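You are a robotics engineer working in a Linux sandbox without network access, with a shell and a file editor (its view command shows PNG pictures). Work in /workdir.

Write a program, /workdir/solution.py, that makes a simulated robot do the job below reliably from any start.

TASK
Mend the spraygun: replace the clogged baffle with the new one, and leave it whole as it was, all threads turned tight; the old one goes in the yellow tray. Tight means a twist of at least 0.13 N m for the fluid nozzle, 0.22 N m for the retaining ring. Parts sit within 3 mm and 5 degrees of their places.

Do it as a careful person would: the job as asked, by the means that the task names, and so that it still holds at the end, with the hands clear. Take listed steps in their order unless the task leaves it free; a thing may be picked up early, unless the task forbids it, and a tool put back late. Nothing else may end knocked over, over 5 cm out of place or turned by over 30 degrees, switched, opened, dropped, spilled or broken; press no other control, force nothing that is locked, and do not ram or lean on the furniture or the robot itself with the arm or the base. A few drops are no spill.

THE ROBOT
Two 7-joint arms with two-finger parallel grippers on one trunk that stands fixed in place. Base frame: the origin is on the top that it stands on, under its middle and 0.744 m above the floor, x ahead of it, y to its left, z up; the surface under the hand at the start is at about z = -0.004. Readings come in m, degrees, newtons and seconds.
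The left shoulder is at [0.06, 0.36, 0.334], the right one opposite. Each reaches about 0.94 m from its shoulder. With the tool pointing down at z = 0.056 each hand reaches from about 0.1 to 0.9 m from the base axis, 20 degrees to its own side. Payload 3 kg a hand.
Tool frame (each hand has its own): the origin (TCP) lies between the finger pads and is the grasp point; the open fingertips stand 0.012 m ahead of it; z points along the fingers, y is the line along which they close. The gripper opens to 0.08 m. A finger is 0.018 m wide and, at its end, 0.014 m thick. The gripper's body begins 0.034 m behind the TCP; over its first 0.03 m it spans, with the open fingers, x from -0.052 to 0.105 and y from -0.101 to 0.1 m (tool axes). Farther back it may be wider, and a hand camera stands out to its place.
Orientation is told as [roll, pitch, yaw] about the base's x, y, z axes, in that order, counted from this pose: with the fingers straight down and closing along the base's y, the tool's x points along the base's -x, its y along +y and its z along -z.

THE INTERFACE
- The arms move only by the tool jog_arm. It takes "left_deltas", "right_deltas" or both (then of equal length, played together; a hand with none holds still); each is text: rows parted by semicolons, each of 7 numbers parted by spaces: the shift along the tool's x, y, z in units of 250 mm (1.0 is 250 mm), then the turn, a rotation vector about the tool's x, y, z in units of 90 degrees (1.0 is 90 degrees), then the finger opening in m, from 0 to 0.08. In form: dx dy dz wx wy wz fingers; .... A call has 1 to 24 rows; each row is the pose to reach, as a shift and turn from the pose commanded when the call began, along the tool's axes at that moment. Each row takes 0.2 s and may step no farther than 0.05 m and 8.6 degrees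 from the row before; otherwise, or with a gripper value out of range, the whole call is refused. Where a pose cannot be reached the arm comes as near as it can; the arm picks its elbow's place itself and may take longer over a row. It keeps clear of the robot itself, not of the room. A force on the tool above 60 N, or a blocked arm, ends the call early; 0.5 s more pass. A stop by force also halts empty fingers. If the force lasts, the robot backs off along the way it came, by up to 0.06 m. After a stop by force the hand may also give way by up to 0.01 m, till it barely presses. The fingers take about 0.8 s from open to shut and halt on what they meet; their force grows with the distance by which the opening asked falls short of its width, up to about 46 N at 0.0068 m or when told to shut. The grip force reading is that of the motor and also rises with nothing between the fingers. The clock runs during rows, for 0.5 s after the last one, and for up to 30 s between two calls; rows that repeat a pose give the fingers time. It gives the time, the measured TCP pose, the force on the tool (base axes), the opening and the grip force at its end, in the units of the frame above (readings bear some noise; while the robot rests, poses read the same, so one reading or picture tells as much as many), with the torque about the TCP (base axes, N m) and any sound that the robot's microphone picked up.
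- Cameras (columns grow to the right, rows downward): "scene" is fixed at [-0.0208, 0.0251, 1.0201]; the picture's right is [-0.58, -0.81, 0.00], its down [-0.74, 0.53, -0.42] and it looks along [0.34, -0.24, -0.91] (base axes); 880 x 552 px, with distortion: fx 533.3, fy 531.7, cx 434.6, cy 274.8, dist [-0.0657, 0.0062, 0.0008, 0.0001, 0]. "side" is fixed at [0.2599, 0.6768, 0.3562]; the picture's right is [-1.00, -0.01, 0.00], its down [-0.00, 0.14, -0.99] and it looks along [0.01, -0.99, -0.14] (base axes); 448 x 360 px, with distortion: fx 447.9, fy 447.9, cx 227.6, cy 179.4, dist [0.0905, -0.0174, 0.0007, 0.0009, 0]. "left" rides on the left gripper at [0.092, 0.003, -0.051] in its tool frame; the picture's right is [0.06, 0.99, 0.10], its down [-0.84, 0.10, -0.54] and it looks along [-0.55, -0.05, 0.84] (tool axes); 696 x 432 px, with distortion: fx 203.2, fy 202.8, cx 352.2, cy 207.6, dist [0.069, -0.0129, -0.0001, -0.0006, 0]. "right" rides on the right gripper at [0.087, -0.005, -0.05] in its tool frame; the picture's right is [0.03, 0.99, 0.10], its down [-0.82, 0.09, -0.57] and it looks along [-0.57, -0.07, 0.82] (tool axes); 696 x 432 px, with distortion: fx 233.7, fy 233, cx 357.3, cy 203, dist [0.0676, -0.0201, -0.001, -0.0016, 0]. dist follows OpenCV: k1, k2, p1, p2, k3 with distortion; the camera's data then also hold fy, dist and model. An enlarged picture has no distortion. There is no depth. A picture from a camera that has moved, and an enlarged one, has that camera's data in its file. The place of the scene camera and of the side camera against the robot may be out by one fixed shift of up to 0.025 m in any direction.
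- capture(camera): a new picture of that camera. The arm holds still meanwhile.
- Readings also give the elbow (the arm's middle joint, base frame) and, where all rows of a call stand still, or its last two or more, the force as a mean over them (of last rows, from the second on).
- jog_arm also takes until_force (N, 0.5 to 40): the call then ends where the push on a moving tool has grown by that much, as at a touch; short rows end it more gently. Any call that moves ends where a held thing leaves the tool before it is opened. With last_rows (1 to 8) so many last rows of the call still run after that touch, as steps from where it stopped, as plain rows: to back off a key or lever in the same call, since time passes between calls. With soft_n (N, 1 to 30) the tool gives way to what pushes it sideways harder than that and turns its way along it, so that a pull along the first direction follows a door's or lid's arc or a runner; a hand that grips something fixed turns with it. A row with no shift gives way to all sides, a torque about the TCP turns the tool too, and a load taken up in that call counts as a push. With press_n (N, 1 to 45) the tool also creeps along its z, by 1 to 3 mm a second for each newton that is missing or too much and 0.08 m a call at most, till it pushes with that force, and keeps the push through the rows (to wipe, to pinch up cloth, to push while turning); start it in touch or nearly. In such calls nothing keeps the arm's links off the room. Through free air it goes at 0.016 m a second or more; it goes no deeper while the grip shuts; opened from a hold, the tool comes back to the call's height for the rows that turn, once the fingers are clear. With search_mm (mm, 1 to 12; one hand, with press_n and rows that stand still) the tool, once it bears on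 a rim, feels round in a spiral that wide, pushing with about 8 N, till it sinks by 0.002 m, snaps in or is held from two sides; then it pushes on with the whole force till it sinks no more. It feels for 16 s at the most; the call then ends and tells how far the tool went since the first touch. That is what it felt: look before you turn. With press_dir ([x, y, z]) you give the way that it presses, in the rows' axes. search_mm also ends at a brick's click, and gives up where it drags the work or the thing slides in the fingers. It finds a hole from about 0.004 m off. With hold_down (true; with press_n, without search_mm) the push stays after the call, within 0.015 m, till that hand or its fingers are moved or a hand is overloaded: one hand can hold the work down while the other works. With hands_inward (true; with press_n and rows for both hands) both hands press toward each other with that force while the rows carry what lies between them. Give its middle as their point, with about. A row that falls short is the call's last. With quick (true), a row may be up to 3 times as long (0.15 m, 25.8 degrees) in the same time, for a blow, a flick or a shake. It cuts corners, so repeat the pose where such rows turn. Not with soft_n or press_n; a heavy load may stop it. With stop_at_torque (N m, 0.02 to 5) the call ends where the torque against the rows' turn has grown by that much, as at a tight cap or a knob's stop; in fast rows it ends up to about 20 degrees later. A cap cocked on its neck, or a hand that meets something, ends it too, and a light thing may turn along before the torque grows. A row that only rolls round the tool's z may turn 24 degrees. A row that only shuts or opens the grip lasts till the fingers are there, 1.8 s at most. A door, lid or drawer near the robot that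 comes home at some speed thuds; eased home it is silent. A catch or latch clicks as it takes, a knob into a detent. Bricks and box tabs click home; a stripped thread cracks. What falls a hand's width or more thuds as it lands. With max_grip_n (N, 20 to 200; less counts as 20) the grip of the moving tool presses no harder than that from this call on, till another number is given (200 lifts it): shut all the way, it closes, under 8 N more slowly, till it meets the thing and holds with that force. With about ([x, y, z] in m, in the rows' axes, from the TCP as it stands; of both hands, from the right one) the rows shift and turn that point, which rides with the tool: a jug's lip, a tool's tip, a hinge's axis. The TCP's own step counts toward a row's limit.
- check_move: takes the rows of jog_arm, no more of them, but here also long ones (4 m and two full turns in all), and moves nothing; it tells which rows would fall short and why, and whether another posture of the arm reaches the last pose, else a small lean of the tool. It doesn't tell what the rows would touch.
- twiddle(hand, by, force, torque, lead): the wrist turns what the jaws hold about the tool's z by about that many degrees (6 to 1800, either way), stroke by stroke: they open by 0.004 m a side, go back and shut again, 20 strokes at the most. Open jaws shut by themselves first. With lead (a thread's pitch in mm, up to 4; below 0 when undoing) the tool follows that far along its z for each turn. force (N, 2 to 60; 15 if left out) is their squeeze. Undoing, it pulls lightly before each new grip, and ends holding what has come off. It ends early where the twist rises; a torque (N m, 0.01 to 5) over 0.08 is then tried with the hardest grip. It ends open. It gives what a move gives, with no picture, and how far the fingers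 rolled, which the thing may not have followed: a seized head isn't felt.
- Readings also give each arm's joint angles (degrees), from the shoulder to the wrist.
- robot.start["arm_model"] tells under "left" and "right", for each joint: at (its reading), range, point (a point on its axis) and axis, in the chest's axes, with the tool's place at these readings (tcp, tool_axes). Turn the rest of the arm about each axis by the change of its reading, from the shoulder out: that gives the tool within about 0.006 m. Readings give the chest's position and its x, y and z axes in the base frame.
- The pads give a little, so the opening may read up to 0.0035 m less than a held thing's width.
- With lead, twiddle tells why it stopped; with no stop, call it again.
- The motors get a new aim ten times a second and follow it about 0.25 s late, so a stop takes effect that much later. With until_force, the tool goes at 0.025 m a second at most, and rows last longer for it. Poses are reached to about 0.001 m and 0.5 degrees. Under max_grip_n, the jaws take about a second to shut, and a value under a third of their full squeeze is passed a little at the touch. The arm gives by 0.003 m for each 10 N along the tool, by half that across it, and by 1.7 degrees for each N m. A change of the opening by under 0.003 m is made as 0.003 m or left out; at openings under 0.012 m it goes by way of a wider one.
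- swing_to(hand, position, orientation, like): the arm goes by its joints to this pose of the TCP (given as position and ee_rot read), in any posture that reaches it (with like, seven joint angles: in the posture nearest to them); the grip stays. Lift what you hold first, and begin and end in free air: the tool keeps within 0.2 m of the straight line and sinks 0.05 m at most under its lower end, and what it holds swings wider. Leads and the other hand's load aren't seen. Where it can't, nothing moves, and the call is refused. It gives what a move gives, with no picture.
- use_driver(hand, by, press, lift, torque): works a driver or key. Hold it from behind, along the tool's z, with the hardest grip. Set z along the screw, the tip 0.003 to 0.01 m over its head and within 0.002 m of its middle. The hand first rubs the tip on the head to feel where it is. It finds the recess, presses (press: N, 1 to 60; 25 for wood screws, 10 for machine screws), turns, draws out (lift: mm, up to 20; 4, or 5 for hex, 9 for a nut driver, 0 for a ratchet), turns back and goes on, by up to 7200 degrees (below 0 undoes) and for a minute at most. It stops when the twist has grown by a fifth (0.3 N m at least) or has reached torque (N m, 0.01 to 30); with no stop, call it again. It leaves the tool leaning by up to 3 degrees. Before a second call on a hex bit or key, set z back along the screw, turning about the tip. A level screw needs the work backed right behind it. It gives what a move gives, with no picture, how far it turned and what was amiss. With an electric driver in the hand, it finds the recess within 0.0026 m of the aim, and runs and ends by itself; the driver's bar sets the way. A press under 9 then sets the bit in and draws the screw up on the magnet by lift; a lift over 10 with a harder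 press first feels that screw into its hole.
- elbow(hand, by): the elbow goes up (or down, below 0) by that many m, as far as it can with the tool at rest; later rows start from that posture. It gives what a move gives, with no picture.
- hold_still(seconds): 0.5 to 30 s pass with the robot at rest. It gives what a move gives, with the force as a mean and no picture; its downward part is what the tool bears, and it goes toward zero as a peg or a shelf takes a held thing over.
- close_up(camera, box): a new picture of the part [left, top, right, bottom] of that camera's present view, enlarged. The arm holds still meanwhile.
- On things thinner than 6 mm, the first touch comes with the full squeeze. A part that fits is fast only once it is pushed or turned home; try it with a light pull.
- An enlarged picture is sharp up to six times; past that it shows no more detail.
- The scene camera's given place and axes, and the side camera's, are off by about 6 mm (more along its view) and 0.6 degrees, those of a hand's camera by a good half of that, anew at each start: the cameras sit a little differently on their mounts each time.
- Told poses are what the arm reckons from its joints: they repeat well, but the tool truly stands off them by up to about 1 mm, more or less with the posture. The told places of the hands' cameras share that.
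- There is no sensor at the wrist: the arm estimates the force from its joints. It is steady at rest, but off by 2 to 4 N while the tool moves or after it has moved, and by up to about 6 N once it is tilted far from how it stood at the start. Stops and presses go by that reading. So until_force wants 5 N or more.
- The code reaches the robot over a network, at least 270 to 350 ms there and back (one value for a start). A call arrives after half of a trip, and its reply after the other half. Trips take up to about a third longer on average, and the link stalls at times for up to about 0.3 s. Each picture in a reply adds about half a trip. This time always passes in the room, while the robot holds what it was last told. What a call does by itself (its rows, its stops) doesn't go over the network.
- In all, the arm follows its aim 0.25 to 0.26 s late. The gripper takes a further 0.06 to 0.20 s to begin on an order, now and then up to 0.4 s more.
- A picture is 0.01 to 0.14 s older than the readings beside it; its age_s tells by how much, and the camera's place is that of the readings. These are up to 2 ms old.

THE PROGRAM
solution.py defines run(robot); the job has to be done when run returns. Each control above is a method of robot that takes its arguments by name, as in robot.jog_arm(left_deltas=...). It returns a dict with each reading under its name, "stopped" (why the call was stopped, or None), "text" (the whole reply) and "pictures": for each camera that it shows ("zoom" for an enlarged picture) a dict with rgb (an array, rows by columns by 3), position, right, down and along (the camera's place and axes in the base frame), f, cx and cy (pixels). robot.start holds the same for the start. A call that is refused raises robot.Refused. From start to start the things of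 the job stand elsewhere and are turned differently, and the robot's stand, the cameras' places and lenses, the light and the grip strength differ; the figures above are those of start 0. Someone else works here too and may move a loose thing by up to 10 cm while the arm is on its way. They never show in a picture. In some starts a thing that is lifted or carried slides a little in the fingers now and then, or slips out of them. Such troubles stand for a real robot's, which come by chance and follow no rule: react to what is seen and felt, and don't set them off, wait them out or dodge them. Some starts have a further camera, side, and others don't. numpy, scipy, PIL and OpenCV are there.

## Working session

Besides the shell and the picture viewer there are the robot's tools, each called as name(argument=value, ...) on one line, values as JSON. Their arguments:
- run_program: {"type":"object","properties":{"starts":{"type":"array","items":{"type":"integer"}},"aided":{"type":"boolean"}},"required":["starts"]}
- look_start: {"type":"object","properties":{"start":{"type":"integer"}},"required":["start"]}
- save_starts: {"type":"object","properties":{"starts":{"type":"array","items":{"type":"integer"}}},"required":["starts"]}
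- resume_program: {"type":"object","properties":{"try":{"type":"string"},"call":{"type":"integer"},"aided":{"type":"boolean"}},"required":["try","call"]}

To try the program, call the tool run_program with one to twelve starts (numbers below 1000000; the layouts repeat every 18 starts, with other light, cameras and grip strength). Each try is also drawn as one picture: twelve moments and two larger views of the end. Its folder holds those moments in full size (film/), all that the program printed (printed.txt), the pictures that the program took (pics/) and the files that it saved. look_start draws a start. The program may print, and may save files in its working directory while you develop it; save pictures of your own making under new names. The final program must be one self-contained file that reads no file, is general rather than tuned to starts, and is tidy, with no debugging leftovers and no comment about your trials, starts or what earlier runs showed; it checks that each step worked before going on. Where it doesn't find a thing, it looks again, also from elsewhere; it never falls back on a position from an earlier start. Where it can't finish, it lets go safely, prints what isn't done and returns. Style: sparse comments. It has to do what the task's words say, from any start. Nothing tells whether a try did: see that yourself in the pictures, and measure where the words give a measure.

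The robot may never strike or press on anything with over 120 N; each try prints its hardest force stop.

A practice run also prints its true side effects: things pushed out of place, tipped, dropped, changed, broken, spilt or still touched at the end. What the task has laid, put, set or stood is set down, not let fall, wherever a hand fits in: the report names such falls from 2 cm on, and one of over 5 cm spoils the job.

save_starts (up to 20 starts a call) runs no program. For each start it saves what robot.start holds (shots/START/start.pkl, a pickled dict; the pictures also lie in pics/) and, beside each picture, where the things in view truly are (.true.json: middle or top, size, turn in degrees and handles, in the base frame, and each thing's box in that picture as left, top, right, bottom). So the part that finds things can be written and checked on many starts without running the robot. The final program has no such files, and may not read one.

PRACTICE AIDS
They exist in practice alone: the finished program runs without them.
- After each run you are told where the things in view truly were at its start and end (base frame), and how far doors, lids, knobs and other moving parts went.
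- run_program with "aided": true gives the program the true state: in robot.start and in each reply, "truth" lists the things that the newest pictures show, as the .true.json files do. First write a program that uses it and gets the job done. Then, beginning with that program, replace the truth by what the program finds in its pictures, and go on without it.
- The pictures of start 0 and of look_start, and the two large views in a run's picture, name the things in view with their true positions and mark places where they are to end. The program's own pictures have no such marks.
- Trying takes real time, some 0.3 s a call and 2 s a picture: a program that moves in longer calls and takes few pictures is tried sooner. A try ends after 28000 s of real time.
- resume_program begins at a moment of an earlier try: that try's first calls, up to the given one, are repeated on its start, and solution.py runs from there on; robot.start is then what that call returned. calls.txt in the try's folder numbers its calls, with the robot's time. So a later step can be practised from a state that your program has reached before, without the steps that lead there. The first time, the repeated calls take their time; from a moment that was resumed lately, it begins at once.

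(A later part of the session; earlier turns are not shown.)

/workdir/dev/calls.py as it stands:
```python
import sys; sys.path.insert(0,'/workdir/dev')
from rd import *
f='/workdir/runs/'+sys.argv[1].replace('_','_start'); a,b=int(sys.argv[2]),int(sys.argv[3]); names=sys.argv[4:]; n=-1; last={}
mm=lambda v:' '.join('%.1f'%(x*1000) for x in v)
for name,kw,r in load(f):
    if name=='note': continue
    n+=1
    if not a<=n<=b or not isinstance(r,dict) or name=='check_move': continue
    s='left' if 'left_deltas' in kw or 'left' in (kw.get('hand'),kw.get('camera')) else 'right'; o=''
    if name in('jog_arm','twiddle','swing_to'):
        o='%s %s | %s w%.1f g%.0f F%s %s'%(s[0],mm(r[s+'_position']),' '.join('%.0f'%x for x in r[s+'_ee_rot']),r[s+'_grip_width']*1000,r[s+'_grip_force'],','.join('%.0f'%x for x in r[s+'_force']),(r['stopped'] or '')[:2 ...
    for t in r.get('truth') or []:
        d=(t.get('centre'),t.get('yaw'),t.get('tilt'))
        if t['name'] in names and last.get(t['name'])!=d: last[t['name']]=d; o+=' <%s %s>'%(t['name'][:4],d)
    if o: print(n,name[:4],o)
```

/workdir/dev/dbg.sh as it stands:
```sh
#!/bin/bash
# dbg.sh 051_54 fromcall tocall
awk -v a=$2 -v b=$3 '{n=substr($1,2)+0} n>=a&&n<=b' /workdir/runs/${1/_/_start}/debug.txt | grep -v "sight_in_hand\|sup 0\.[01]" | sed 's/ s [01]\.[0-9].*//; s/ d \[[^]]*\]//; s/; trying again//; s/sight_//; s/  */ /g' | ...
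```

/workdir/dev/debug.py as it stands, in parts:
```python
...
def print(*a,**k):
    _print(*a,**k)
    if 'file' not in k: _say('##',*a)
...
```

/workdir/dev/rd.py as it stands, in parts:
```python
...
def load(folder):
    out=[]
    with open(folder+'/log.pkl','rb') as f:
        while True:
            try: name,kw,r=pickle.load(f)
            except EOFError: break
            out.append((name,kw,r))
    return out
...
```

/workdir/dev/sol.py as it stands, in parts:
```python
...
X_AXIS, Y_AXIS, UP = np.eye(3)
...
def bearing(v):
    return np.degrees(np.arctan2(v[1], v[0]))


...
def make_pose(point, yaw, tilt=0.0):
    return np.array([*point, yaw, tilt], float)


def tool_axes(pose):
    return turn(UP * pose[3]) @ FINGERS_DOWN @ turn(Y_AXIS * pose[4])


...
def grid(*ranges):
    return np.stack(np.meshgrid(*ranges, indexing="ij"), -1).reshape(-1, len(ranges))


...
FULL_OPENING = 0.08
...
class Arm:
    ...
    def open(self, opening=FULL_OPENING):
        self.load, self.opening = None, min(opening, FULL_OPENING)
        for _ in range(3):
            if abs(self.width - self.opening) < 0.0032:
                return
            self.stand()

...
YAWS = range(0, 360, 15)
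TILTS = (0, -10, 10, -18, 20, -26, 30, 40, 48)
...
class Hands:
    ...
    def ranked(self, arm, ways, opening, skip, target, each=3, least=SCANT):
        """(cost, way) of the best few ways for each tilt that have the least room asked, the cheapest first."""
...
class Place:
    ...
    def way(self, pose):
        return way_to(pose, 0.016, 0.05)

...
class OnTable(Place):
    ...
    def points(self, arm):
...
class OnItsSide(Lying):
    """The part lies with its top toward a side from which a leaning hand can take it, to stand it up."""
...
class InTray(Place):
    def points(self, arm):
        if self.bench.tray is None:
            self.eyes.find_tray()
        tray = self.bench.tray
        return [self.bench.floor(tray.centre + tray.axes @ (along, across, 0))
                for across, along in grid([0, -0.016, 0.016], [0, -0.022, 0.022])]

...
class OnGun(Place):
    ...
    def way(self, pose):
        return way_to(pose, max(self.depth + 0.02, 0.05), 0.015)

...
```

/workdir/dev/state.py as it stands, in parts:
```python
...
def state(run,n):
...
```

View /workdir/pics/m.jpg

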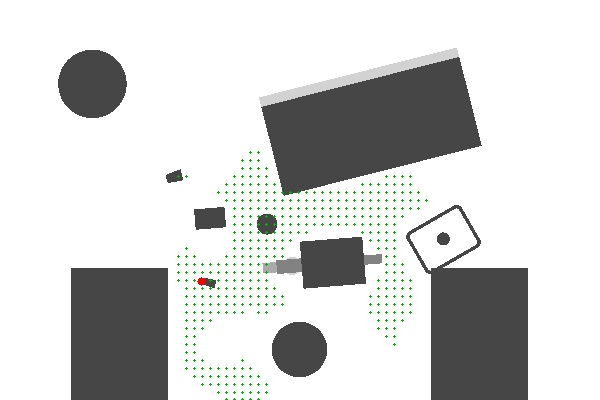

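```bash
cd /workdir/dev; cat src/e_bench.py
```

```text
# ---------------------------------------------------------------- the bench

CELL = 0.002
NECK_HEIGHT, BLOCK_HEIGHT, PLATE_HEIGHT, TIN_HEIGHT = 0.137, 0.014, 0.005, 0.125
OUTSKIRTS = 0.35
GUN_BOXES = [MM * np.array([(back, -half, low), (front, half, high)]) for back, front, half, low, high in (
    (17, 129, 42, 0, 5), (54, 93, 19, 0, 74), (65, 80, 26, 0, 26), (-28, 43, 12, 20, 108), (-53, 0, 9, 45, 122),
    (0, 96, 10, 20, 104), (0, 128, 10, 20, 66), (0, 161, 8, 25, 48))]
TRAY_SIZE, TRAY_FLOOR = np.array([0.126, 0.096, 0.024]), 0.004
EASEL_RUN, EASEL_RISE, EASEL_DEPTH = 0.362, 0.627, 0.46


def plan_grid(centre, half_x, half_y, z):
    xs, ys = (middle + np.arange(-half, half, CELL) for middle, half in zip(centre, (half_x, half_y)))
    return grid(xs, ys, [z]).reshape(len(xs), len(ys), 3)


def work_area(z):
    return plan_grid((0.3, 0), 0.46, 0.66, z)


def smoothed(plan, sigma):
    return cv2.GaussianBlur(plan.astype(np.float32), (0, 0), sigma / CELL)


def displaced(plan, shift):
    return np.roll(plan, np.rint(shift[:2] / CELL).astype(int), (0, 1))


def unshaded(tones):
    """A map of tones with its broad shadows lifted."""
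    shade = cv2.medianBlur((200 * np.clip(tones[..., 2], 0.65, 1)).astype(np.uint8), 31) / 200
    return np.dstack([tones[..., :2], tones[..., 2] / shade])


def peaks(plan, points, apart, least):
    """(height, point) of a map's peaks, the highest first."""
    tops = (plan == ndimage.maximum_filter(plan, 2 * round(apart / CELL) + 1)) & (plan > least)
    return sorted(zip(plan[tops], points[tops]), key=lambda peak: -peak[0])


class Bench:
    """What stands on the table, as far as it has been seen."""

    def __init__(self):
        self.table, self.scale = 0.0, 1.05
        self.gun = self.tray = None
        self.easel, self.tins = [], []
        self.ring = Part("retaining ring", RING_SHAPE, BLUE, 38.5, tip=11, seat=-7, leans=(0, 90, 180),
                         thread=Thread(1.25, 4.5, 0.22))
        self.cap = Part("air cap", CAP_SHAPE, BRASS, 24.4, tip=5.5, seat=10.3, period=180,
                        leans=(0, 95, 135, 180))
        self.nozzle = Part("fluid nozzle", NOZZLE_SHAPE, STEEL, 16.8, tip=11.8, foot=8.7, seat=1.6, period=30,
                           leans=(95, 133, 53), thread=Thread(1.0, 2.7, 0.13))
        self.old, self.new = (Part(name, BAFFLE_SHAPE, colour, 24.7, tip=2.2, period=30, leans=(0, 90), grip=25)
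                              for name, colour in (("clogged baffle", RED), ("new baffle", WHITE)))
        self.parts = [self.ring, self.cap, self.nozzle, self.old, self.new]
        self.head = Part("gun's head", Shape.stack((CAP_SHAPE, self.cap.seat), (RING_SHAPE, self.ring.seat)), BLUE,
                         period=180)
        self.block = Part("nozzle rest", BLOCK_SHAPE, WOOD, period=180)

    def seat(self, part, gun=None):
        gun = gun or self.gun
        return Body(part.shape, gun.on_axis(part.seat), self.head.body.axes, self.scale)

    def cap_turn(self, body):
        return wrap(body.yaw - self.head.body.yaw, 180)

    def on_gun(self, body):
        return level_gap(body.middle, self.gun.origin) < 0.02 and abs(body.middle[2] - self.gun.origin[2]) < 0.07

    def fitted(self):
        return [part for part in self.parts if part.body and self.on_gun(part.body)]

    def stacked(self, part):
        """A part, and those that stand on it or under it."""
        return [other for other in self.parts if other.body and level_gap(other.body.middle, part.body.middle) < 0.014
                and self.on_gun(other.body) == self.on_gun(part.body)]

    def in_tray(self, point, margin=0.0):
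        return self.tray is not None and np.all(np.abs((point - self.tray.centre) @ self.tray.axes)[:2]
                                                < TRAY_SIZE[:2] / 2 - margin)

    def astride_tray(self, pose, opening):
        first, second = (self.in_tray(pose[:3] + side * (opening / 2 + 0.007) * tool_axes(pose)[:, 1], 0.003)
                         for side in (-1, 1))
        return first != second and pose[2] < self.table + 0.05

    def gun_solids(self):
        foot = self.gun.origin - UP * NECK_HEIGHT * self.scale
        return [Solid.between(*box, foot, self.gun.axes, self.scale) for box in GUN_BOXES] + [
            Solid.post(self.gun.on_axis(-30), 0.016 * self.scale, 0.028 * self.scale)]

    def block_solids(self):
        top = self.block.body
        return [Solid.between((-0.027, -0.018, -BLOCK_HEIGHT), (0.027, 0.018, -0.001), top.origin, top.axes,
                              self.scale)] if top else []

    def posts(self, parts):
        return [Solid.post(part.body.on_axis(part.shape.low), (part.shape.radius - 1) * self.scale * MM,
                           (part.shape.high - part.shape.low - 2) * self.scale * MM, part.body.axes)
                for part in parts if part.body]

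    def solids(self, skip=()):
        """What a hand must keep clear of, but for the robot itself."""
        return ((self.gun_solids() if self.gun else []) + self.block_solids() + self.easel + self.tins
                + [self.tray] * bool(self.tray) + self.posts(part for part in self.parts if part not in skip))

    def crampedness(self, point):
        """Grows as tall things, the tray's wall or the table's edge behind the robot come nearer to a point."""
        apart = [solid.distance(point + UP * 0.08) for solid in self.gun_solids() + self.easel + MAST + KEPT_CLEAR]
        apart += [point[0] + 0.05] + ([3 * self.tray.distance(point)] if self.tray else [])
        return np.log(np.exp(-np.array(apart) / 0.04).sum())

    def ways_out(self, part):
        """The shifts along the table that nothing blocks, and that leave a part less cramped."""
        skin, middle = part.body.world(part.shape.creases[0]) + UP * 0.002, part.body.middle
        solids, shifts = self.solids([part]) + MAST + PEDESTALS, []
        for direction in range(0, 360, 15):
            path = np.outer(np.arange(7) * 0.01, heading(direction))
            room = gaps(skin + path[:, None], solids)
            free = np.cumprod(room[1:] > min(0, room[0] + MM)).sum()
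            if free > 1 and self.crampedness(middle + path[free]) < self.crampedness(middle):
                shifts.append(path[free])
        return shifts

    def floor(self, point):
        """The point on the table, or on the low thing there, under a point."""
        tops = [self.table + TRAY_FLOOR * self.in_tray(point)]
        tops += [solid.centre[2] + solid.half[2] for solid in self.gun_solids()[:1] + self.block_solids()
                 if solid.distance(np.array([*point[:2], solid.centre[2]])) < 0]
        return np.array([*point[:2], max(tops)])

    def lies(self, part, point):
        """The ways in which a part can rest at about a point."""
        if part is self.block:
            return part.resting(np.array([*point[:2], self.table + BLOCK_HEIGHT * self.scale]), self.scale)
        bodies = part.resting(self.floor(point), self.scale)
        for rest in (self.block, self.new, self.old):
            if part is self.nozzle and rest.body and level_gap(rest.body.origin, point) < 0.03:
                standing = Body(part.shape, rest.body.on_axis(rest.shape.high - part.foot), scale=self.scale)
                bodies[:0] = part.spun(standing)
        return [body for body in bodies if not self.on_gun(body)]

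    def head_places(self, views):
        """Where blue and brass lie together in the most views."""
        points = work_area(self.table + (NECK_HEIGHT + 0.017) * self.scale)
        plans = []
        for view in views:
            tones = view.tones(points)
            plans.append(np.sqrt(smoothed(BLUE.mask(tones), 0.014) * smoothed(BRASS.mask(tones), 0.014)))
        spread = [ndimage.maximum_filter(np.minimum(plan, 0.2), round(0.09 / CELL)) for plan in plans]
        found = [(height, point, i) for i, plan in enumerate(plans)
                 for height, point in peaks((plan == ndimage.maximum_filter(plan, 21)) * (plan > 0.08)
                                            * (plan + sum(spread) - spread[i]), points, 0.02, 0.08)]
        return sorted(found, key=lambda item: -item[0])

    def likely_places(self, part, views):
        """Patches of a part's colour and size that stand out on most sides."""
        radius = part.shape.radius * self.scale * MM
        points = work_area(self.table + 0.01)
        known = [other.body.middle for other in self.parts + [self.block] if other.body and other is not part]
        tall = (self.easel[:1] + self.tins + self.gun_solids()[1:] + MAST + PEDESTALS
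                + self.posts(other for other in self.parts if other is not part))
        found = []
        for i, view in enumerate(views):
            plan = np.log(view.sample(points) + np.float32(15))
            coloured = part.colour.mask(unshaded(view.tones(points)))
            sides = []
            for side in (radius * heading(angle) for angle in range(0, 360, 30)):
                outside = displaced(plan, 1.7 * side)
                sides.append(np.max([np.abs(displaced(plan, inside) - outside).max(-1) * displaced(coloured, inside)
                                     * (outside[..., 1] > 3) for inside in (0.3 * side, 0.8 * side)], axis=0))
            score = smoothed(np.sort(np.minimum(sides, 0.4), axis=0)[1:7].mean(0), CELL)
            clutter = view.without(tall).sample(points).max(-1) == 0
            for height, point in peaks(score * np.where(clutter, 0.3, 1), points, 1.5 * radius, 0.03)[:20]:
                taken = (any(np.linalg.norm(point - other) < 0.018 for other in known)
                         or part is self.block and self.in_tray(point, -0.025))
                far = max(0, level_gap(point, (part.body or self.gun).origin) - 0.25)
                found.append((height * 0.3 ** taken / (1 + 8 * far), point, i))

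        def backing(point, i):
            return sum(height for height, other, j in found if j != i and level_gap(other, point) < 0.02)

        return sorted(((height + 0.5 * backing(point, i), point, i) for height, point, i in found),
                      key=lambda item: -item[0])

    def find_gun(self, head, views):
        """The gun points from its head toward the dark plate of its stand."""
        plate = grid(np.linspace(0.022, 0.124, 18), np.linspace(-0.039, 0.039, 14), [PLATE_HEIGHT - NECK_HEIGHT])
        yaws = np.arange(0, 360, 2.0)
        points = np.array([head.origin + plate * head.scale @ turn(UP * yaw).T for yaw in yaws])
        tones = [view.without(MAST + FOOTPLATES + PEDESTALS).tones(points) for view in views]
        score = sum(DARK.mask(t).mean(1) - BARE.mask(t).mean(1) for t in tones)
        yaw = yaws[np.argmax(ndimage.gaussian_filter1d(score, 2, mode="wrap"))]
        to_horns = wrap(head.yaw - yaw, 180)
        self.gun = Body(NECK_SHAPE, head.origin, turn(UP * (yaw + to_horns * (abs(to_horns) < 20))), head.scale)

    def find_tray(self, views, near=None):
        z = self.table + TRAY_SIZE[2] / 2
        points = work_area(z) if near is None else plan_grid(near, 0.22, 0.22, z)
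        tones = [view.tones(points) for view in views]
        yellow = np.mean([cv2.morphologyEx(YELLOW.mask(t).astype(np.float32), cv2.MORPH_CLOSE, np.ones((7, 7)))
                          for t in tones], axis=0)
        bare = np.mean([BARE.mask(t) for t in tones], axis=0, dtype=np.float32)
        steps = np.arange(-48, 49) * CELL
        offsets = grid(steps, steps, [0]).reshape(97, 97, 3)
        best = (0.3, None)
        for yaw in range(0, 180, 4):
            outside = Solid((0, 0, 0), (*TRAY_SIZE[:2] / 2, 1), turn(UP * yaw), 0.012).distance(offsets)
            inner = np.clip(0.5 - outside / 0.012, 0, 1)
            rim = np.clip(1 - np.abs(outside - 0.014) / 0.008, 0, 1)
            score = (cv2.filter2D(yellow, -1, (inner - rim) / inner.sum())
                     - cv2.filter2D(bare, -1, 0.5 * inner / inner.sum()))
            cell = np.unravel_index(score.argmax(), score.shape)
            if score[cell] > best[0]:
                best = (score[cell], Solid(points[cell], TRAY_SIZE / 2, turn(UP * yaw), 0.012, wall=0.006))
        self.tray = best[1] or self.tray
        return best[1] is not None

    def find_easel(self, views):
        """Fits the leaning sheet of the leaflet, starting from straight edges on the table."""
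        sheet = np.array([X_AXIS, (0, EASEL_RUN, EASEL_RISE)])
        rim = along_edges([(-0.5, 0), (0.5, 0), (0.5, 1), (-0.5, 1)] @ sheet, 0.06)
        face = grid(np.linspace(-0.47, 0.47, 9), np.linspace(0.05, 0.95, 6)) @ sheet
        points = plan_grid(self.gun.origin, 0.6, 0.6, self.table)
        sheets = []
        for view in views:
            plan = cv2.cvtColor(view.sample(points), cv2.COLOR_RGB2GRAY)
            for line in cv2.createLineSegmentDetector(scale=0.5).detect(plan)[0].reshape(-1, 2, 2):
                a, b = points[0, 0] + np.c_[line[:, ::-1], [0, 0]] * CELL
                along = unit(b - a) * np.sign(np.cross(b - a, a - self.gun.origin)[2])
                if 0.08 < level_gap(a, b) < 0.5 and abs(wrap(bearing(along) - self.gun.yaw, 180)) < 40:
                    sheets += [((a + b) / 2 + along * shift, turn(UP * bearing(along)), width)
                               for width in np.arange(0.38, 0.465, 0.012) for shift in np.arange(-0.2, 0.2, 0.01)
                               if abs(shift) < (width - level_gap(a, b)) / 2 + 0.02]
        if not sheets:
            return
        origins, axes, widths = (np.array(column) for column in zip(*sheets))
        rims, tangents, faces = (np.einsum("nij,mj->nmi", axes, p) * widths[:, None, None] for p in (*rim, face))
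        score = 0
        for view in views:
            edges, open_view = Edges(view), view.without(MAST + PEDESTALS + FOOTPLATES)
            field = edges.field * (cv2.erode(open_view.rgb.max(-1), np.ones((7, 7))) > 0)[..., None]
            _, normals = edges.outline(origins[:, None] + rims, tangents)
            codes = view.sample(origins[:, None] + rims, cv2.GaussianBlur(field, (0, 0), 2))
            tones = open_view.tones(origins[:, None] + faces)
            score += 7 * widths * (codes * direction_code(normals[..., 0], normals[..., 1])).sum(-1).mean(1)
            score += 0.2 * (tones[..., 2] > 1.25).mean(1) - 0.3 * BARE.mask(tones).mean(1)
        if score.max() > 0.3:
            self.set_easel(*sheets[score.argmax()])

    def set_easel(self, origin, axes, width):
        slope = axes @ turn(X_AXIS * np.degrees(np.arctan2(EASEL_RISE, EASEL_RUN)))
        self.easel = [Solid.between((-0.52, -0.02, -0.25), (0.52, 0.73, 0.01), origin, slope, width),
                      Solid.between((-0.52, 0.25, 0), (0.52, EASEL_DEPTH, 0.45), origin, axes, width)]

    def find_tins(self, views):
        """A tin shows as a pale round lid, with blue on and under it."""
        points, plans = plan_grid(self.gun.origin, 0.7, 0.7, self.table + TIN_HEIGHT), []
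        for view in views:
            tones = view.without(self.easel[:1] + MAST + PEDESTALS + FOOTPLATES).tones(points)
            pale = smoothed(tones[..., 2] * (1 - tones[..., 1]), 0.003)
            rims = [np.clip(displaced(pale, 0.044 * side) - np.maximum(displaced(pale, 0.066 * side), 0.85), 0, 0.25)
                    for side in map(heading, range(0, 360, 20))]
            plans.append(smoothed(np.sort(rims, axis=0)[:12].mean(0), 0.004)
                         + np.minimum(smoothed(BLUE.mask(tones), 0.04), 0.1))
        for height, point in peaks(np.max(plans, axis=0), points, 0.1, 0.15):
            known = any(level_gap(point, tin.centre) < 0.06 for tin in self.tins)
            if level_gap(point, self.gun.origin) > OUTSKIRTS and not known and (height > 0.24 or not self.tins):
                self.tins.append(Solid.post(self.floor(point), 0.068, TIN_HEIGHT + 0.015))

    def free_spots(self, views):
        """Bare places on the table near the gun."""
        points = plan_grid(self.gun.origin, 0.3, 0.3, self.table)
        bare = np.mean([smoothed(BARE.mask(view.tones(points)), 0.02) ** 4 for view in views], axis=0)
        points, bare = points[::8, ::8].reshape(-1, 3), bare[::8, ::8].ravel()
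        bare *= np.linalg.norm((points - self.gun.origin)[:, :2], axis=1) < 0.3
        return points[bare >= min(0.5, 0.7 * bare.max())]
```

```bash
cd /workdir/dev; cat > /tmp/t1.py <<'E'
import sys; sys.path.insert(0,'/workdir/dev')
from state import *
import sol
from sol import *
np.set_printoptions(suppress=True)
J=state('052_87',270)
b,e,h=J.bench,J.eyes,J.hands
p=b.nozzle
pl=OnItsSide(e,p)
for point in pl.points(h.arms[1]):
    ways = [pl.way(make_pose(point + UP * 0.014, *angles)) for angles in grid(YAWS, [min(TILTS), max(TILTS)])]
    print(point.round(3),[(arm.side[0],round(c),round(way[0][4]),round(bearing(-tool_axes(way[0])[:, 2]))) for arm in h.arms for c, way in h.ranked(arm, ways, FULL_OPENING / 2, [p], point, len(ways))])
E
python3 /tmp/t1.py
```

```text
[ 0.139  0.178 -0.006] [('l', 203, 48, 15), ('l', 222, -26, -105), ('r', 201, 48, 15)]
[ 0.347  0.13  -0.006] [('l', 68, -26, 60), ('l', 165, 48, 60), ('l', 179, 48, 75), ('l', 187, 48, 90), ('l', 193, 48, 45), ('l', 231, 48, 120), ('l', 245, 48, 105), ('r', 59, -26, 60), ('r', 149, 48, 120), ('r', 166, 48, 105), ('r', 171, 48, 90), ('r', 176, 48, 60), ('r', 178, 48, 75), ('r', 200, 48, 45)]
[ 0.075  0.13  -0.006] []
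[ 0.203  0.226 -0.006] [('l', 82, -26, -90), ('l', 82, -26, -15), ('l', 118, -26, -105), ('l', 140, -26, -30), ('l', 149, -26, -75), ('l', 164, -26, -60), ('l', 168, 48, 15), ('l', 170, 48, 30), ('l', 239, -26, 0), ('l', 293, -26, 15), ('r', 36, -26, -15), ('r', 41, -26, -75), ('r', 83, -26, -60), ('r', 107, -26, 0), ('r', 114, -26, -30), ('r', 168, 48, 15), ('r', 170, 48, 30), ('r', 174, -26, 15)]
[ 0.187  0.114 -0.006] [('l', 94, -26, 75), ('l', 101, -26, 90), ('l', 116, -26, 0), ('l', 244, 48, 0), ('l', 274, 48, 75), ('r', 63, -26, 75), ('r', 115, -26, 0), ('r', 245, 48, 0)]
[ 0.267 -0.03  -0.006] []
[ 0.283 -0.11  -0.006] []
[ 0.267  0.114 -0.006] [('l', 66, -26, 90), ('l', 67, -26, 75), ('l', 67, -26, 60), ('l', 70, -26, 105), ('r', 77, -26, 60), ('r', 79, -26, 75), ('r', 82, -26, 90), ('r', 88, -26, 105)]
[ 0.091  0.05  -0.006] []
```

```bash
cd /workdir/dev; grep -nE "^ *(189|190|191|192|193|194|195)\b" ../runs/052_start87/calls.txt | cut -c1-400; python3 - <<'E'
import pickle
L=pickle.load(open('/workdir/runs/052_start87/log.pkl','rb')) if __import__('os').path.exists('/workdir/runs/052_start87/log.pkl') else None
print(type(L))
E
cat debug.py | head -70
```

```text
189:189 554.5 s jog_arm
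190:190 554.9 s close_up
191:191 556.5 s check_move
192:192 557.2 s close_up
193:193 558.8 s check_move
194:194 564.4 s jog_arm
195:195 566.5 s jog_arm
<class 'tuple'>
import time as _time, os as _os
np.set_printoptions(precision=1,suppress=True,linewidth=200)
_os.makedirs('fit',exist_ok=True)
_dbg=open('debug.txt','w'); _R=[None]
def _say(*a): print('[%d]'%_R[0].n,*a,file=_dbg,flush=True)
_print=print
def print(*a,**k):
    _print(*a,**k)
    if 'file' not in k: _say('##',*a)
_spot=spot
def spot(view,guesses,colour,within,normal,give,twists,screens=()):
    t=_time.process_time(); r=_spot(view,guesses,colour,within,normal,give,twists,screens); b=r.body
    name={id(RING_SHAPE):'ring',id(CAP_SHAPE):'cap',id(NOZZLE_SHAPE):'nozzle',id(BAFFLE_SHAPE):'baffle',id(BLOCK_SHAPE):'block'}.get(id(b.shape),'head')
    import sys; who=sys._getframe(1).f_code.co_name
    _say(who,name,'sup %.2f'%r.support,'o',b.origin*1000,'d',(b.origin-guesses[0].origin)*1000,'lean %.1f yaw %.1f s %.3f rng %.2f n %d t %.1f'%(upright_tilt(b) if 'hand' in who else b.lean,b.yaw,b.scale,view.range_to(b.middle),len(guesses),_time.process_time()-t))
    e=r.edges; im=np.clip(e.view.rgb,0,255).astype(np.uint8)[...,::-1]; k=400/im.shape[0]
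    im=cv2.resize(im,(400,400),interpolation=cv2.INTER_CUBIC); uv,n=e.of_body(b,screens)
    if len(uv):
        for p,q in zip((uv+.5)*k-.5,e.across(uv,n,np.linspace(-1,1,5)).max(1)): cv2.circle(im,(int(p[0]*16),int(p[1]*16)),8,(0,255,0) if q>.4 else (0,0,255),-1,cv2.LINE_AA,4)
    cv2.putText(im,'%.2f'%r.support,(3,395),0,0.6,(255,0,255),2)
    cv2.imwrite('fit/%04d_%s_%s.jpg'%(_R[0].n,name,who.split('_')[-1]),im)
    _R[0].note('spot',name=name,who=who,support=r.support,body=(b.origin,b.axes,b.scale),cam=(view.origin,view.axes,view.grey),guess=(guesses[0].origin,guesses[0].axes))
    return r
def _trace(cls,name,fmt):
    f=getattr(cls,name)
    def g(self,*a,**k):
        t=_time.process_time(); r=f(self,*a,**k)
        m=fmt(self,a,k,r)
        if m is not None: _say(name,*m,*(['t %.1f'%(_time.process_time()-t)] if _time.process_time()-t>1 else []))
        return r
    setattr(cls,name,g)
_P=lambda p:np.r_[p[:3]*1000,p[3:]]
_trace(Arm,'twiddle',lambda s,a,k,r:(s.side,k,r,s.point*1000,'w %.1f'%(s.width*1000)))
_trace(Arm,'shut',lambda s,a,k,r:(s.side,'w %.1f'%(r*1000),s.read('grip_force'),s.point*1000))
_trace(Arm,'feel',lambda s,a,k,r:(s.side,'TOUCH',(s.point-a[0][:3])*1000,s.read('force')) if r else None)
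_trace(Job,'lower',lambda s,a,k,r:(type(a[1]).__name__,r,'off',(a[0].point-a[2][:3])*1000,_P(a[2])))
_trace(Job,'reach_for',lambda s,a,k,r:(a[0].name,r.arm.side,round(r.cost),r.short,_P(r.way[-1]),r.arm.joints))
_trace(Eyes,'measure_head',lambda s,a,k,r:(a[0].side,len(a[1]),r and (r.origin*1000,round(r.yaw,1),round(r.scale,3)),_P(a[0].camera.correction)))
_trace(Eyes,'take_stock',lambda s,a,k,r:('table %.1f gun %.1f'%(s.bench.table*1000,s.bench.gun.yaw),_P(s.cameras[0].correction),'easel',[(e.centre*1000,round(bearing(e.axes[:,0]))) for e in s.bench.easel[1:]]))
_trace(Bench,'find_tray',lambda s,a,k,r:(r,r and (s.tray.centre*1000,round(bearing(s.tray.axes[:,0])))))
_trace(Hands,'travel',lambda s,a,k,r:None if r else ('FAILED',a[0].side,_P(s.failures[-1][1]),_R[0].last['text'][:200] if 'short' in _R[0].last['text'] else 'model'))
_trace(Arm,'can_follow',lambda s,a,k,r:None if r else (s.side,_P(a[0][-1]),len(a[0]),_R[0].last['text'].split('(',1)[-1][:80]))
_trace(Job,'carry',lambda s,a,k,r:(type(r.place).__name__,round(r.cost),_P(r.way[-1])))
_trace(Eyes,'look_in_hand',lambda s,a,k,r:('=> o',a[0].load.hold.origin*1000,'lean %.1f'%upright_tilt(a[0].load.hold)))
def run(robot):
    _R[0]=_Logged(robot); _run(_R[0]); _say('cpu',_time.process_time())
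_trace(Job,'fetch',lambda s,a,k,r:(a[0].name,))
```

```bash
cd /workdir/dev; cat drop.py; ./dbg.sh 052_75 0 2000 | cut -c1-170 | tail -60
```

```text
_CAP=1000
_rng=[None]; _due=[None]; _drops=[0]; _lift=Job.lift
def _lift2(self,arm,part,hold,way):
    if _rng[0] is None: _rng[0]=np.random.default_rng(int(abs(_R[0].start['left_position'][1])*1e5+abs(_R[0].start['pictures']['scene']['position'][1])*1e5)+_SALT)
    _due[0]=_rng[0].uniform(0.04,0.36) if _drops[0]<3 and _rng[0].random()<_PROB.get(part.name,0.3) else None
    return _lift(self,arm,part,hold,way)
Job.lift=_lift2
_SALT=7; _PROB={'fluid nozzle':0.5}
def _jog(s,**kw):
    call=_Logged.__getattr__(s,'jog_arm'); k='left' if 'left_deltas' in kw else 'right'
    R=np.array([[float(v) for v in r.split()] for r in kw[k+'_deltas'].split(';')])
    if R[-1,6]>0: _due[0]=None
    if _due[0] is not None:
        d=np.cumsum(np.linalg.norm(np.diff(np.vstack([[0,0,0],R[:,:3]]),axis=0),axis=1))*.25
        if d[-1]<_due[0]: _due[0]-=d[-1]
        else:
            j=int(np.argmax(d>=_due[0])); R=R[:j+3].copy(); R=np.vstack([R]+[R[-1]]*(j+3-len(R))); R[j:,6]=s.last[k+'_grip_width']+.006 if k+'_grip_width' in s.last else .055
            _due[0]=None; _drops[0]+=1
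            r=call(**{k+'_deltas':'; '.join(' '.join('%.6f'%v for v in x) for x in R)}); _say('INJECTED DROP',np.array(r[k+'_position'])*1000)
            r=call(**{k+'_deltas':'0 0 0 0 0 0 0'}); r=dict(r); r['stopped']='the held thing left the tool'; return r
    return call(**kw)
_Logged.jog_arm=_jog
[155] loose cap sup 0.25 o [193. 204.8 27. ] lean 135.0 yaw 57.6
[161] loose cap sup 0.20 o [ 238.4 -398.9 16.2] lean 95.1 yaw -171.9
[174] find_tray True (array([ 260. , -330. , 9.9]), 96) t 1.2
[177] loose cap sup 0.34 o [318.7 23.8 12. ] lean 94.3 yaw -167.4
[178] loose cap sup 0.22 o [ 279.2 -285.3 16.3] lean 95.6 yaw -176.3
[180] loose cap sup 0.21 o [360.8 137.5 25.3] lean 94.6 yaw -178.4
[198] find_tray True (array([ 256. , -328. , 9.9]), 96) t 1.3
[199] loose cap sup 0.29 o [254.3 149.9 27. ] lean 134.7 yaw 79.8
[200] loose cap sup 0.26 o [ 268.9 -138.1 12.4] lean 95.7 yaw -82.9
[201] loose cap sup 0.22 o [347.8 153.4 12.2] lean 95.0 yaw 99.0
[221] find_tray True (array([ 256. , -328. , 9.9]), 96) t 1.3
[224] loose cap sup 0.33 o [318.8 23.8 12. ] lean 94.3 yaw -167.1
[225] loose cap sup 0.25 o [193.2 203.8 27. ] lean 134.8 yaw 60.3
[226] loose cap sup 0.20 o [ 294.9 -391.1 16.1] lean 94.6 yaw -179.5
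[229] loose cap sup 0.32 o [ 299. -360.6 31.1] lean 135.6 yaw 169.2
[249] find_tray True (array([ 260. , -330. , 9.9]), 96) t 1.3
[250] loose cap sup 0.21 o [163.2 -66.8 12.1] lean 94.7 yaw 146.8
[252] loose cap sup 0.20 o [ 279.3 -285.3 16.2] lean 95.3 yaw -179.5
[253] loose cap sup 0.30 o [178.5 137.5 27.1] lean 135.5 yaw -73.6
[275] find_tray True (array([ 256. , -328. , 9.9]), 96) t 1.3
[276] loose cap sup 0.30 o [254.5 150.8 27. ] lean 135.0 yaw 75.5
[277] loose cap sup 0.28 o [ 268.8 -138. 12.4] lean 95.8 yaw -82.1
[278] loose cap sup 0.24 o [347.7 153.8 12.2] lean 95.2 yaw 98.7
[290] can_follow right [ 253.6 -162.4 76.6 90. -20. ] 4 row 3: joint 4 at its end (1 is at the shoulder); short by 0.005 m and 1.0
[291] can_follow right [ 253.6 -162.4 76.6 90. -20. ] 4 row 3: joint 4 at its end (1 is at the shoulder); short by 0.005 m and 1.0
[301] ## the air cap was not found
[321] find_tray True (array([ 256. , -328. , 9.9]), 96) t 1.3
[322] loose cap sup 0.35 o [309.6 51.4 12.1] lean 94.7 yaw 23.7
[323] loose cap sup 0.29 o [193.2 204.4 27. ] lean 134.8 yaw 60.5
[329] loose cap sup 0.20 o [ 283.9 -270.6 30.9] lean 134.3 yaw 8.2
[345] find_tray True (array([ 260. , -330. , 9.9]), 96) t 1.3
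[347] loose cap sup 0.35 o [318.7 23.8 12. ] lean 94.3 yaw -167.3
[348] loose cap sup 0.24 o [ 279.2 -285.4 16.3] lean 95.7 yaw -175.8
[349] loose cap sup 0.20 o [399.9 153.6 25.4] lean 94.9 yaw -82.0
[352] loose cap sup 0.21 o [366.7 143.6 25.1] lean 94.0 yaw -177.0
[369] find_tray True (array([ 256. , -328. , 9.9]), 96) t 1.3
[370] loose cap sup 0.24 o [ 269. -138. 12.4] lean 95.9 yaw -88.5
[371] loose cap sup 0.31 o [254.8 150.2 27.1] lean 135.3 yaw 79.0
[374] loose cap sup 0.24 o [347.7 153.1 12.2] lean 95.1 yaw 98.9
[394] find_tray True (array([ 256. , -328. , 9.9]), 96) t 1.2
[396] loose cap sup 0.27 o [193.4 203.7 27. ] lean 134.9 yaw 61.0
[397] loose cap sup 0.33 o [318.8 23.8 12. ] lean 94.3 yaw -167.1
[398] loose cap sup 0.22 o [ 238.8 -399.1 16.3] lean 95.4 yaw -172.2
[401] loose cap sup 0.20 o [ 283.7 -271.2 31. ] lean 134.7 yaw 8.6
[417] find_tray True (array([ 260. , -330. , 9.9]), 96) t 1.3
[421] loose cap sup 0.21 o [ 294.7 -391.2 16.1] lean 94.6 yaw -179.9
[422] loose cap sup 0.25 o [ 279.2 -285.4 16.3] lean 95.7 yaw -175.8
[423] loose cap sup 0.23 o [181.7 115.1 28.4] lean 179.3 yaw 134.7
[439] find_tray True (array([ 256. , -330. , 9.9]), 96) t 1.3
[440] loose cap sup 0.30 o [272.8 149.7 27. ] lean 135.0 yaw -83.8
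[441] loose cap sup 0.24 o [ 268.8 -138.3 12.3] lean 95.6 yaw -83.0
[442] loose cap sup 0.24 o [347.6 153.4 12.2] lean 95.1 yaw 98.8
[445] loose cap sup 0.21 o [ 208.9 -379.9 12.2] lean 95.1 yaw 95.1
[454] ## the air cap was not found
[463] loose cap sup 0.23 o [347.1 144. 25.3] lean 94.7 yaw 96.7
[474] find_tray True (array([ 256. , -328. , 9.9]), 96) t 1.2
[475] loose cap sup 0.34 o [318.8 23.8 12. ] lean 94.3 yaw -167.1
[477] loose cap sup 0.25 o [193. 204.5 27. ] lean 135.0 yaw 60.8
[478] loose cap sup 0.23 o [393. 147.4 12.2] lean 95.1 yaw -100.5
[479] loose cap sup 0.20 o [ 220.4 -258.4 27. ] lean 135.1 yaw -118.9
```

```bash
cd /workdir/dev; ./dbg.sh 052_75 0 150 | cut -c1-170 | grep -A14 "INJECTED" | tail -30; ls ../runs/052_start75/fit | grep gun | tail -5; ls ../runs/052_start75 ../runs/052_start75/film
```

```text
[112] INJECTED DROP [258. 16. 231.]
[113] ## the air cap slipped out of the fingers
[116] on_gun cap sup 0.65 o [258.2 15.7 147.9] lean 0.2 yaw 87.7
[119] reach_for air cap left 0 0.0 [ 258.2 15.7 165.5 -105. 0. ] [ 56.3 -17.1 3.9 153.8 2. 43.3 -46.4]
[120] on_gun cap sup 0.69 o [258. 15.7 147.7] lean 0.2 yaw -92.2
[125] shut left w 24.5 38.3 [258.2 15.7 165.2]
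[127] look_in_hand => o [-0.2 0.4 17.9] lean 0.4
[129] INJECTED DROP [287.2 28.7 229.6]
[130] ## the air cap slipped out of the fingers
[139] loose cap sup 0.24 o [ 202.9 -210.6 27. ] lean 134.6 yaw 64.6
[140] loose cap sup 0.32 o [304.5 34.9 27.1] lean 135.7 yaw 11.9
0078_ring_gun.jpg
0102_cap_gun.jpg
0107_cap_gun.jpg
0116_cap_gun.jpg
0120_cap_gun.jpg
../runs/052_start75:
calls.txt
debug.txt
film
film.png
fit
log.pkl
pics
printed.txt
solution.py

../runs/052_start75/film:
00_0s.png
01_37s.png
02_100s.png
03_138s.png
04_308s.png
05_457s.png
06_658s.png
07_773s.png
08_912s.png
09_1067s.png
10_1223s.png
11_1347s.png
```

```bash
cd /workdir/dev; ls ../runs/052_start75/pics | sed -n 60,100p | tr '\n' ' '; python3 - <<'E'
import cv2
im=cv2.imread('/workdir/runs/052_start75/film/08_912s.png'); print(im.shape)
E
```

```text
071_right.png 072_zoom.json 072_zoom.png 073_scene.json 073_scene.png 074_left.json 074_left.png 075_right.json 075_right.png 076_zoom.json 076_zoom.png 078_scene.json 078_scene.png 079_left.json 079_left.png 080_right.json 080_right.png 081_zoom.json 081_zoom.png 088_zoom.json 088_zoom.png 091_zoom.json 091_zoom.png 097_zoom.json 097_zoom.png 107_zoom.json 107_zoom.png 110_left.json 110_left.png 111_zoom.json 111_zoom.png 121_zoom.json 121_zoom.png 126_zoom.json 126_zoom.png 131_zoom.json 131_zoom.png 141_zoom.json 141_zoom.png 145_zoom.json 145_zoom.png (400, 640, 3)
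```

View /workdir/runs/052_start75/film/08_912s.png

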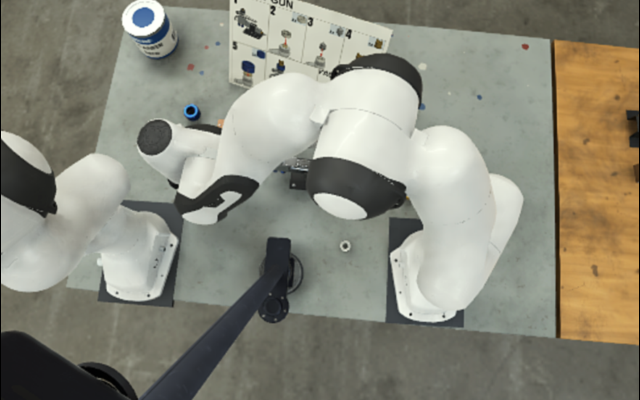

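```bash
cd /workdir/dev; ls ../runs/052_start75/pics | grep -E "(left|right).png" | tail -8; python3 - <<'E'
import cv2,json,glob,numpy as np
fs=sorted(glob.glob('/workdir/runs/052_start75/pics/*_left.png')+glob.glob('/workdir/runs/052_start75/pics/*_right.png'))[-8:]
out=[]
for f in fs:
    j=json.load(open(f[:-3]+'json')); im=cv2.imread(f)
    if not out: print(j.keys())
    p=np.array([0.262,0.017,0.16])-np.array(j['position'])
    x,y,z=[p@np.array(j[k]) for k in('right','down','along')]
    f_=j.get('f',j.get('fx')); u,v=int(j['cx']+f_*x/z),int(j['cy']+f_*y/z)
    c=cv2.getRectSubPix(im,(60,60),(u,v)); out.append(cv2.resize(c,(300,300),interpolation=cv2.INTER_CUBIC))
cv2.imwrite('/workdir/pics/m.jpg',np.vstack([np.hstack(out[:4]),np.hstack(out[4:8])]))
E
python3 calls.py 052_75 130 140 "air cap" | tail -5
```

```text
460_left.png
461_right.png
483_left.png
484_right.png
504_left.png
505_right.png
518_left.png
519_right.png
dict_keys(['position', 'right', 'down', 'along', 'f', 'cx', 'cy', 'fy', 'dist', 'model', 'age_s'])
130 jog_ l 287.0 28.6 229.6 | -0 0 -86 w0.0 g29 F-2,-1,-1  <air  ([0.269, 0.019, 0.166], -86.0, 39)>
131 jog_ l 287.0 28.6 229.5 | -0 0 -86 w29.9 g0 F-2,-1,-1 
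132 jog_ l 287.0 28.9 290.2 | -0 0 -86 w29.9 g0 F-0,0,-2 
134 jog_ l 287.7 27.8 203.5 | 0 0 -105 w29.9 g0 F-0,1,0 
```

View /workdir/pics/m.jpg

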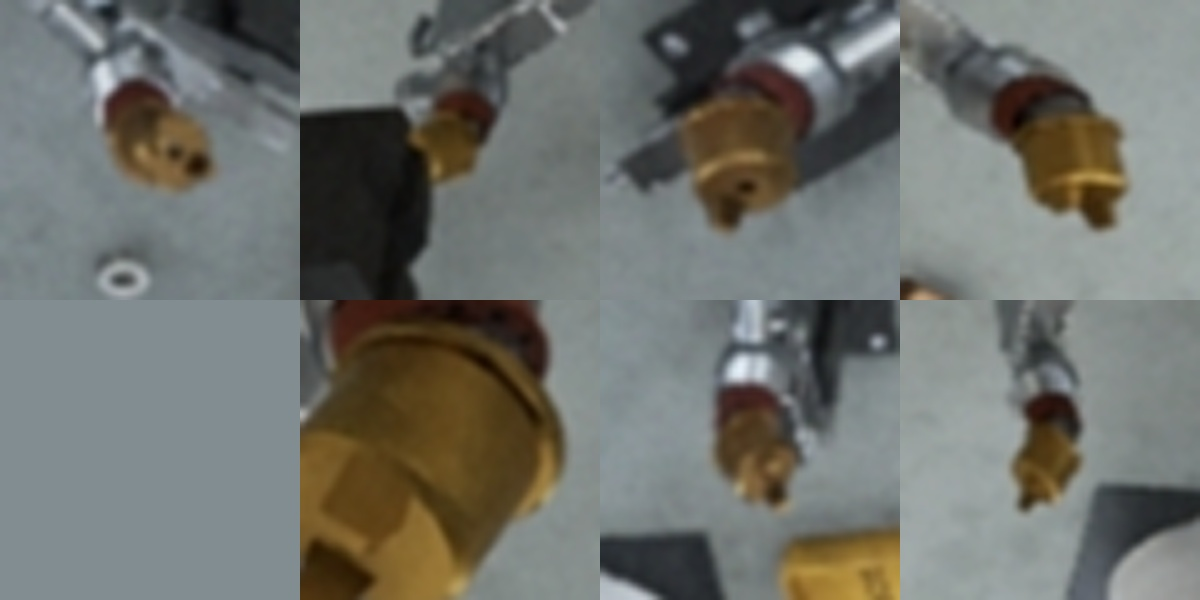

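```bash
cd /workdir/dev; cat t_absent.py; ls -la ../data data 2>/dev/null | head -20; cat src/c_fitting.py | sed -n 60,146p
```

```text
import sys; sys.path.insert(0,'/workdir/dev'); pats=sys.argv[1:]; sys.argv=sys.argv[:1]
import sol; from sol import *
from replay import records
import types
np.set_printoptions(precision=1,suppress=True)
for pat in pats:
  for r in records(pat):
    if r['who']!='sight_on_gun': continue
    view,guesses,_,_,_,_,_,screens=r['args']; B=Bench(); P={p.name:p for p in B.parts}[r['part']]
    g=guesses[0]; B.scale=g.scale; B.gun=screens[0]; B.head.body=Body(B.head.shape,g.origin,g.axes,g.scale)
    gun=Body(NECK_SHAPE,g.origin-UP*P.seat*g.scale*MM,scale=g.scale)
    sunk=r['body'].origin[2]<g.origin[2]-.005
    nxt={B.old:B.nozzle,B.new:B.nozzle,B.nozzle:B.nozzle if sunk else B.cap,B.cap:B.ring}.get(P)
    if nxt is None or any(s.shape is nxt.shape and B.on_gun(s) for s in screens if hasattr(s,'shape')): continue
    E=Eyes.__new__(Eyes); E.bench=B; E.screens=lambda p:screens+[r['body']]*int(not sunk)
    arm=types.SimpleNamespace(gun=gun,camera=types.SimpleNamespace(close_up=lambda *a:view))
    s=E.sight_on_gun(arm,nxt)
    print(r['run'],r['n'],nxt.name[-4:],'on',P.name[:4],'%.2f'%s.support,s.body and ((s.body.origin-B.seat(nxt,gun).origin)*1000,round(s.body.lean)),flush=True)
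../data:
total 1158020
drwxr-xr-x 2 agent agent     4096 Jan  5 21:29 .
drwxr-xr-x 8 agent agent     4096 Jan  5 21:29 ..
-rw-r--r-- 1 agent agent 31570322 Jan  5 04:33 030_start10.pkl
-rw-r--r-- 1 agent agent 32283687 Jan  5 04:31 030_start11.pkl
-rw-r--r-- 1 agent agent 24650598 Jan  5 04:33 030_start13.pkl
-rw-r--r-- 1 agent agent 26234521 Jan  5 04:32 030_start15.pkl
-rw-r--r-- 1 agent agent 29439663 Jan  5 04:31 030_start6.pkl
-rw-r--r-- 1 agent agent 26473986 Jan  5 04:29 030_start7.pkl
-rw-r--r-- 1 agent agent 31269291 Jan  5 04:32 030_start8.pkl
-rw-r--r-- 1 agent agent 24749556 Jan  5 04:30 030_start9.pkl
-rw-r--r-- 1 agent agent 28454737 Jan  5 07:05 031_start10.pkl
-rw-r--r-- 1 agent agent 32379281 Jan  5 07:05 031_start16.pkl
-rw-r--r-- 1 agent agent 38265619 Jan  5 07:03 031_start17.pkl
-rw-r--r-- 1 agent agent 33014954 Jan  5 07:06 031_start6.pkl
-rw-r--r-- 1 agent agent  8598218 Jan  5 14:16 035_start108.pkl
-rw-r--r-- 1 agent agent  9805446 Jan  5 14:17 035_start111.pkl
-rw-r--r-- 1 agent agent 11050045 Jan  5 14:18 035_start113.pkl
-rw-r--r-- 1 agent agent 10191568 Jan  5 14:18 035_start114.pkl
            cells = np.rint(uv - low).astype(int)
            stamp = np.zeros((*(cells.max(0)[::-1] + 1), 4), np.float32)
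            np.add.at(stamp, (cells[:, 1], cells[:, 0]), direction_code(*normals.T) / (len(uv) + 20))
            pixel = self.view.range_to(body.middle) / self.view.focal[0]
            n = int(within / pixel) + 1
            padded = cv2.copyMakeBorder(field, n, n, n, n, cv2.BORDER_CONSTANT)
            window = padded[low[1]:low[1] + stamp.shape[0] + 2 * n, low[0]:low[0] + stamp.shape[1] + 2 * n]
            _, score, _, place = cv2.minMaxLoc(cv2.matchTemplate(window, stamp, cv2.TM_CCORR))
            found.append((score, body.moved(self.view.axes[:, :2] @ (np.array(place) - n) * pixel), body))
        return sorted(found, key=lambda item: -item[0])


def refine(scene, spreads, blurs=(3, 2, 2, 1.4, 1.4, 1, 1, 0.8, 0.8), screens=(), start=None):
    """Adjusts the numbers x, known to within their spreads, till the bodies lie on the pictures' edges.

    scene(x) lists (edges, view, body).
    """
    spreads = np.maximum(spreads, 1e-9)
    x = np.zeros(len(spreads)) if start is None else start / spreads
    for blur in blurs:
        offsets = np.linspace(-2.5 * blur, 2.5 * blur, 2 * int(4 * blur) + 3)
        nudged = [scene((x + 0.01 * step) * spreads) for step in np.eye(len(x))]
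        terms = []
        for i, (edges, view, body) in enumerate(scene(x * spreads)):
            edges.view = view
            points, tangents = body.edges(view, screens)
            if len(points):
                uv, normals = edges.outline(body.world(points), tangents @ body.axes.T)
                moves = np.array([other[i][1].project(other[i][2].world(points)) - uv for other in nudged])
                terms.append((edges, uv, normals, (moves * normals).sum(-1).T / 0.01))
        step = np.zeros(len(x))
        for _ in range(4):
            matrix, pull = np.eye(len(x)), -x - step
            for edges, uv, normals, slopes in terms:
                votes = edges.across(uv + normals * (slopes @ step)[:, None], normals, offsets) ** 2
                votes *= np.exp(-0.5 * (offsets / blur) ** 2) * (offsets[1] - offsets[0])
                total = votes.sum(1)
                weights = total / (total + 0.3) / (2 * blur) ** 2
                matrix += slopes.T @ (slopes * weights[:, None])
                pull += slopes.T @ (weights * (votes @ offsets) / (total + 1e-9))
            step += np.linalg.solve(matrix, pull)
        x = x + step
    for edges, view, _ in scene(x * spreads):
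        edges.view = view
    return x * spreads


Sighting = namedtuple("Sighting", "support body edges")
NOTHING = Sighting(0.0, None, None)


def surest(sightings):
    return max(sightings, key=lambda sighting: sighting.support)


def polish(view, rough, colour, normal, give, twists, screens=()):
    """Fits a body that may slide within a plane, leave it by about give, turn by about the twists, and spin."""
    pixel = max(rough.reach / 120, 0.2 * MM, view.range_to(rough.middle) / 1800)
    near, frame = view.facing(rough.middle, 1.25 * rough.reach, pixel), np.linalg.svd([normal])[2]
    edges = Edges(near, contrast=0.01)

    def adjusted(x):
        return rough.moved(x[:3] @ frame, x[3:6] + x[6] * rough.axes[:, 2])

    body = adjusted(refine(lambda x: [(edges, near, adjusted(x))], [give, 0.004, 0.004, *twists, 10], screens=screens))
    skin = body.world(body.shape.skin[body.shape.seen(body.shape.skin, body.local(view.origin))])
    shade = np.clip(np.median(near.rgb / near.grey), 0.6, 1)
    coloured = colour.mask(near.tones(skin[None]) / [1, 1, shade]).mean()
    shown = len(body.edges(near, screens)[0]) / max(1, len(body.edges(near, ())[0]))
    return Sighting(edges.support(body, screens) * min(1, 0.3 + 2.5 * coloured) * min(1, 2 * shown), body, edges)


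def spot(view, guesses, colour, within, normal, give, twists, screens=()):
    """The best fit of any of the guesses, within some distance of them. The first guess is the likeliest."""
    middle, reach = guesses[0].middle, guesses[0].reach
    apart = max(np.linalg.norm(guess.middle - middle) for guess in guesses)
    pixel = max(reach / 55, 0.35 * MM, view.range_to(middle) / 1800)
    coarse = Edges(view.facing(middle, 1.3 * reach + within + apart, pixel))
    sightings = [Sighting(0.0, guesses[0], coarse)]
    alike = [guess for guess in guesses if guess.axes[:, 2] @ guesses[0].axes[:, 2] > 0.999]
    for _, body, guess in coarse.search(guesses, within, screens)[:4] + coarse.search(alike, 0.002, screens)[:1]:
        ray = unit(body.middle - view.origin)
        body = body.moved(ray * ((guess.middle - body.middle) @ normal) / (ray @ normal))
        sightings.append(polish(view, body, colour, normal, give, twists, screens))
    return surest(sightings)
```

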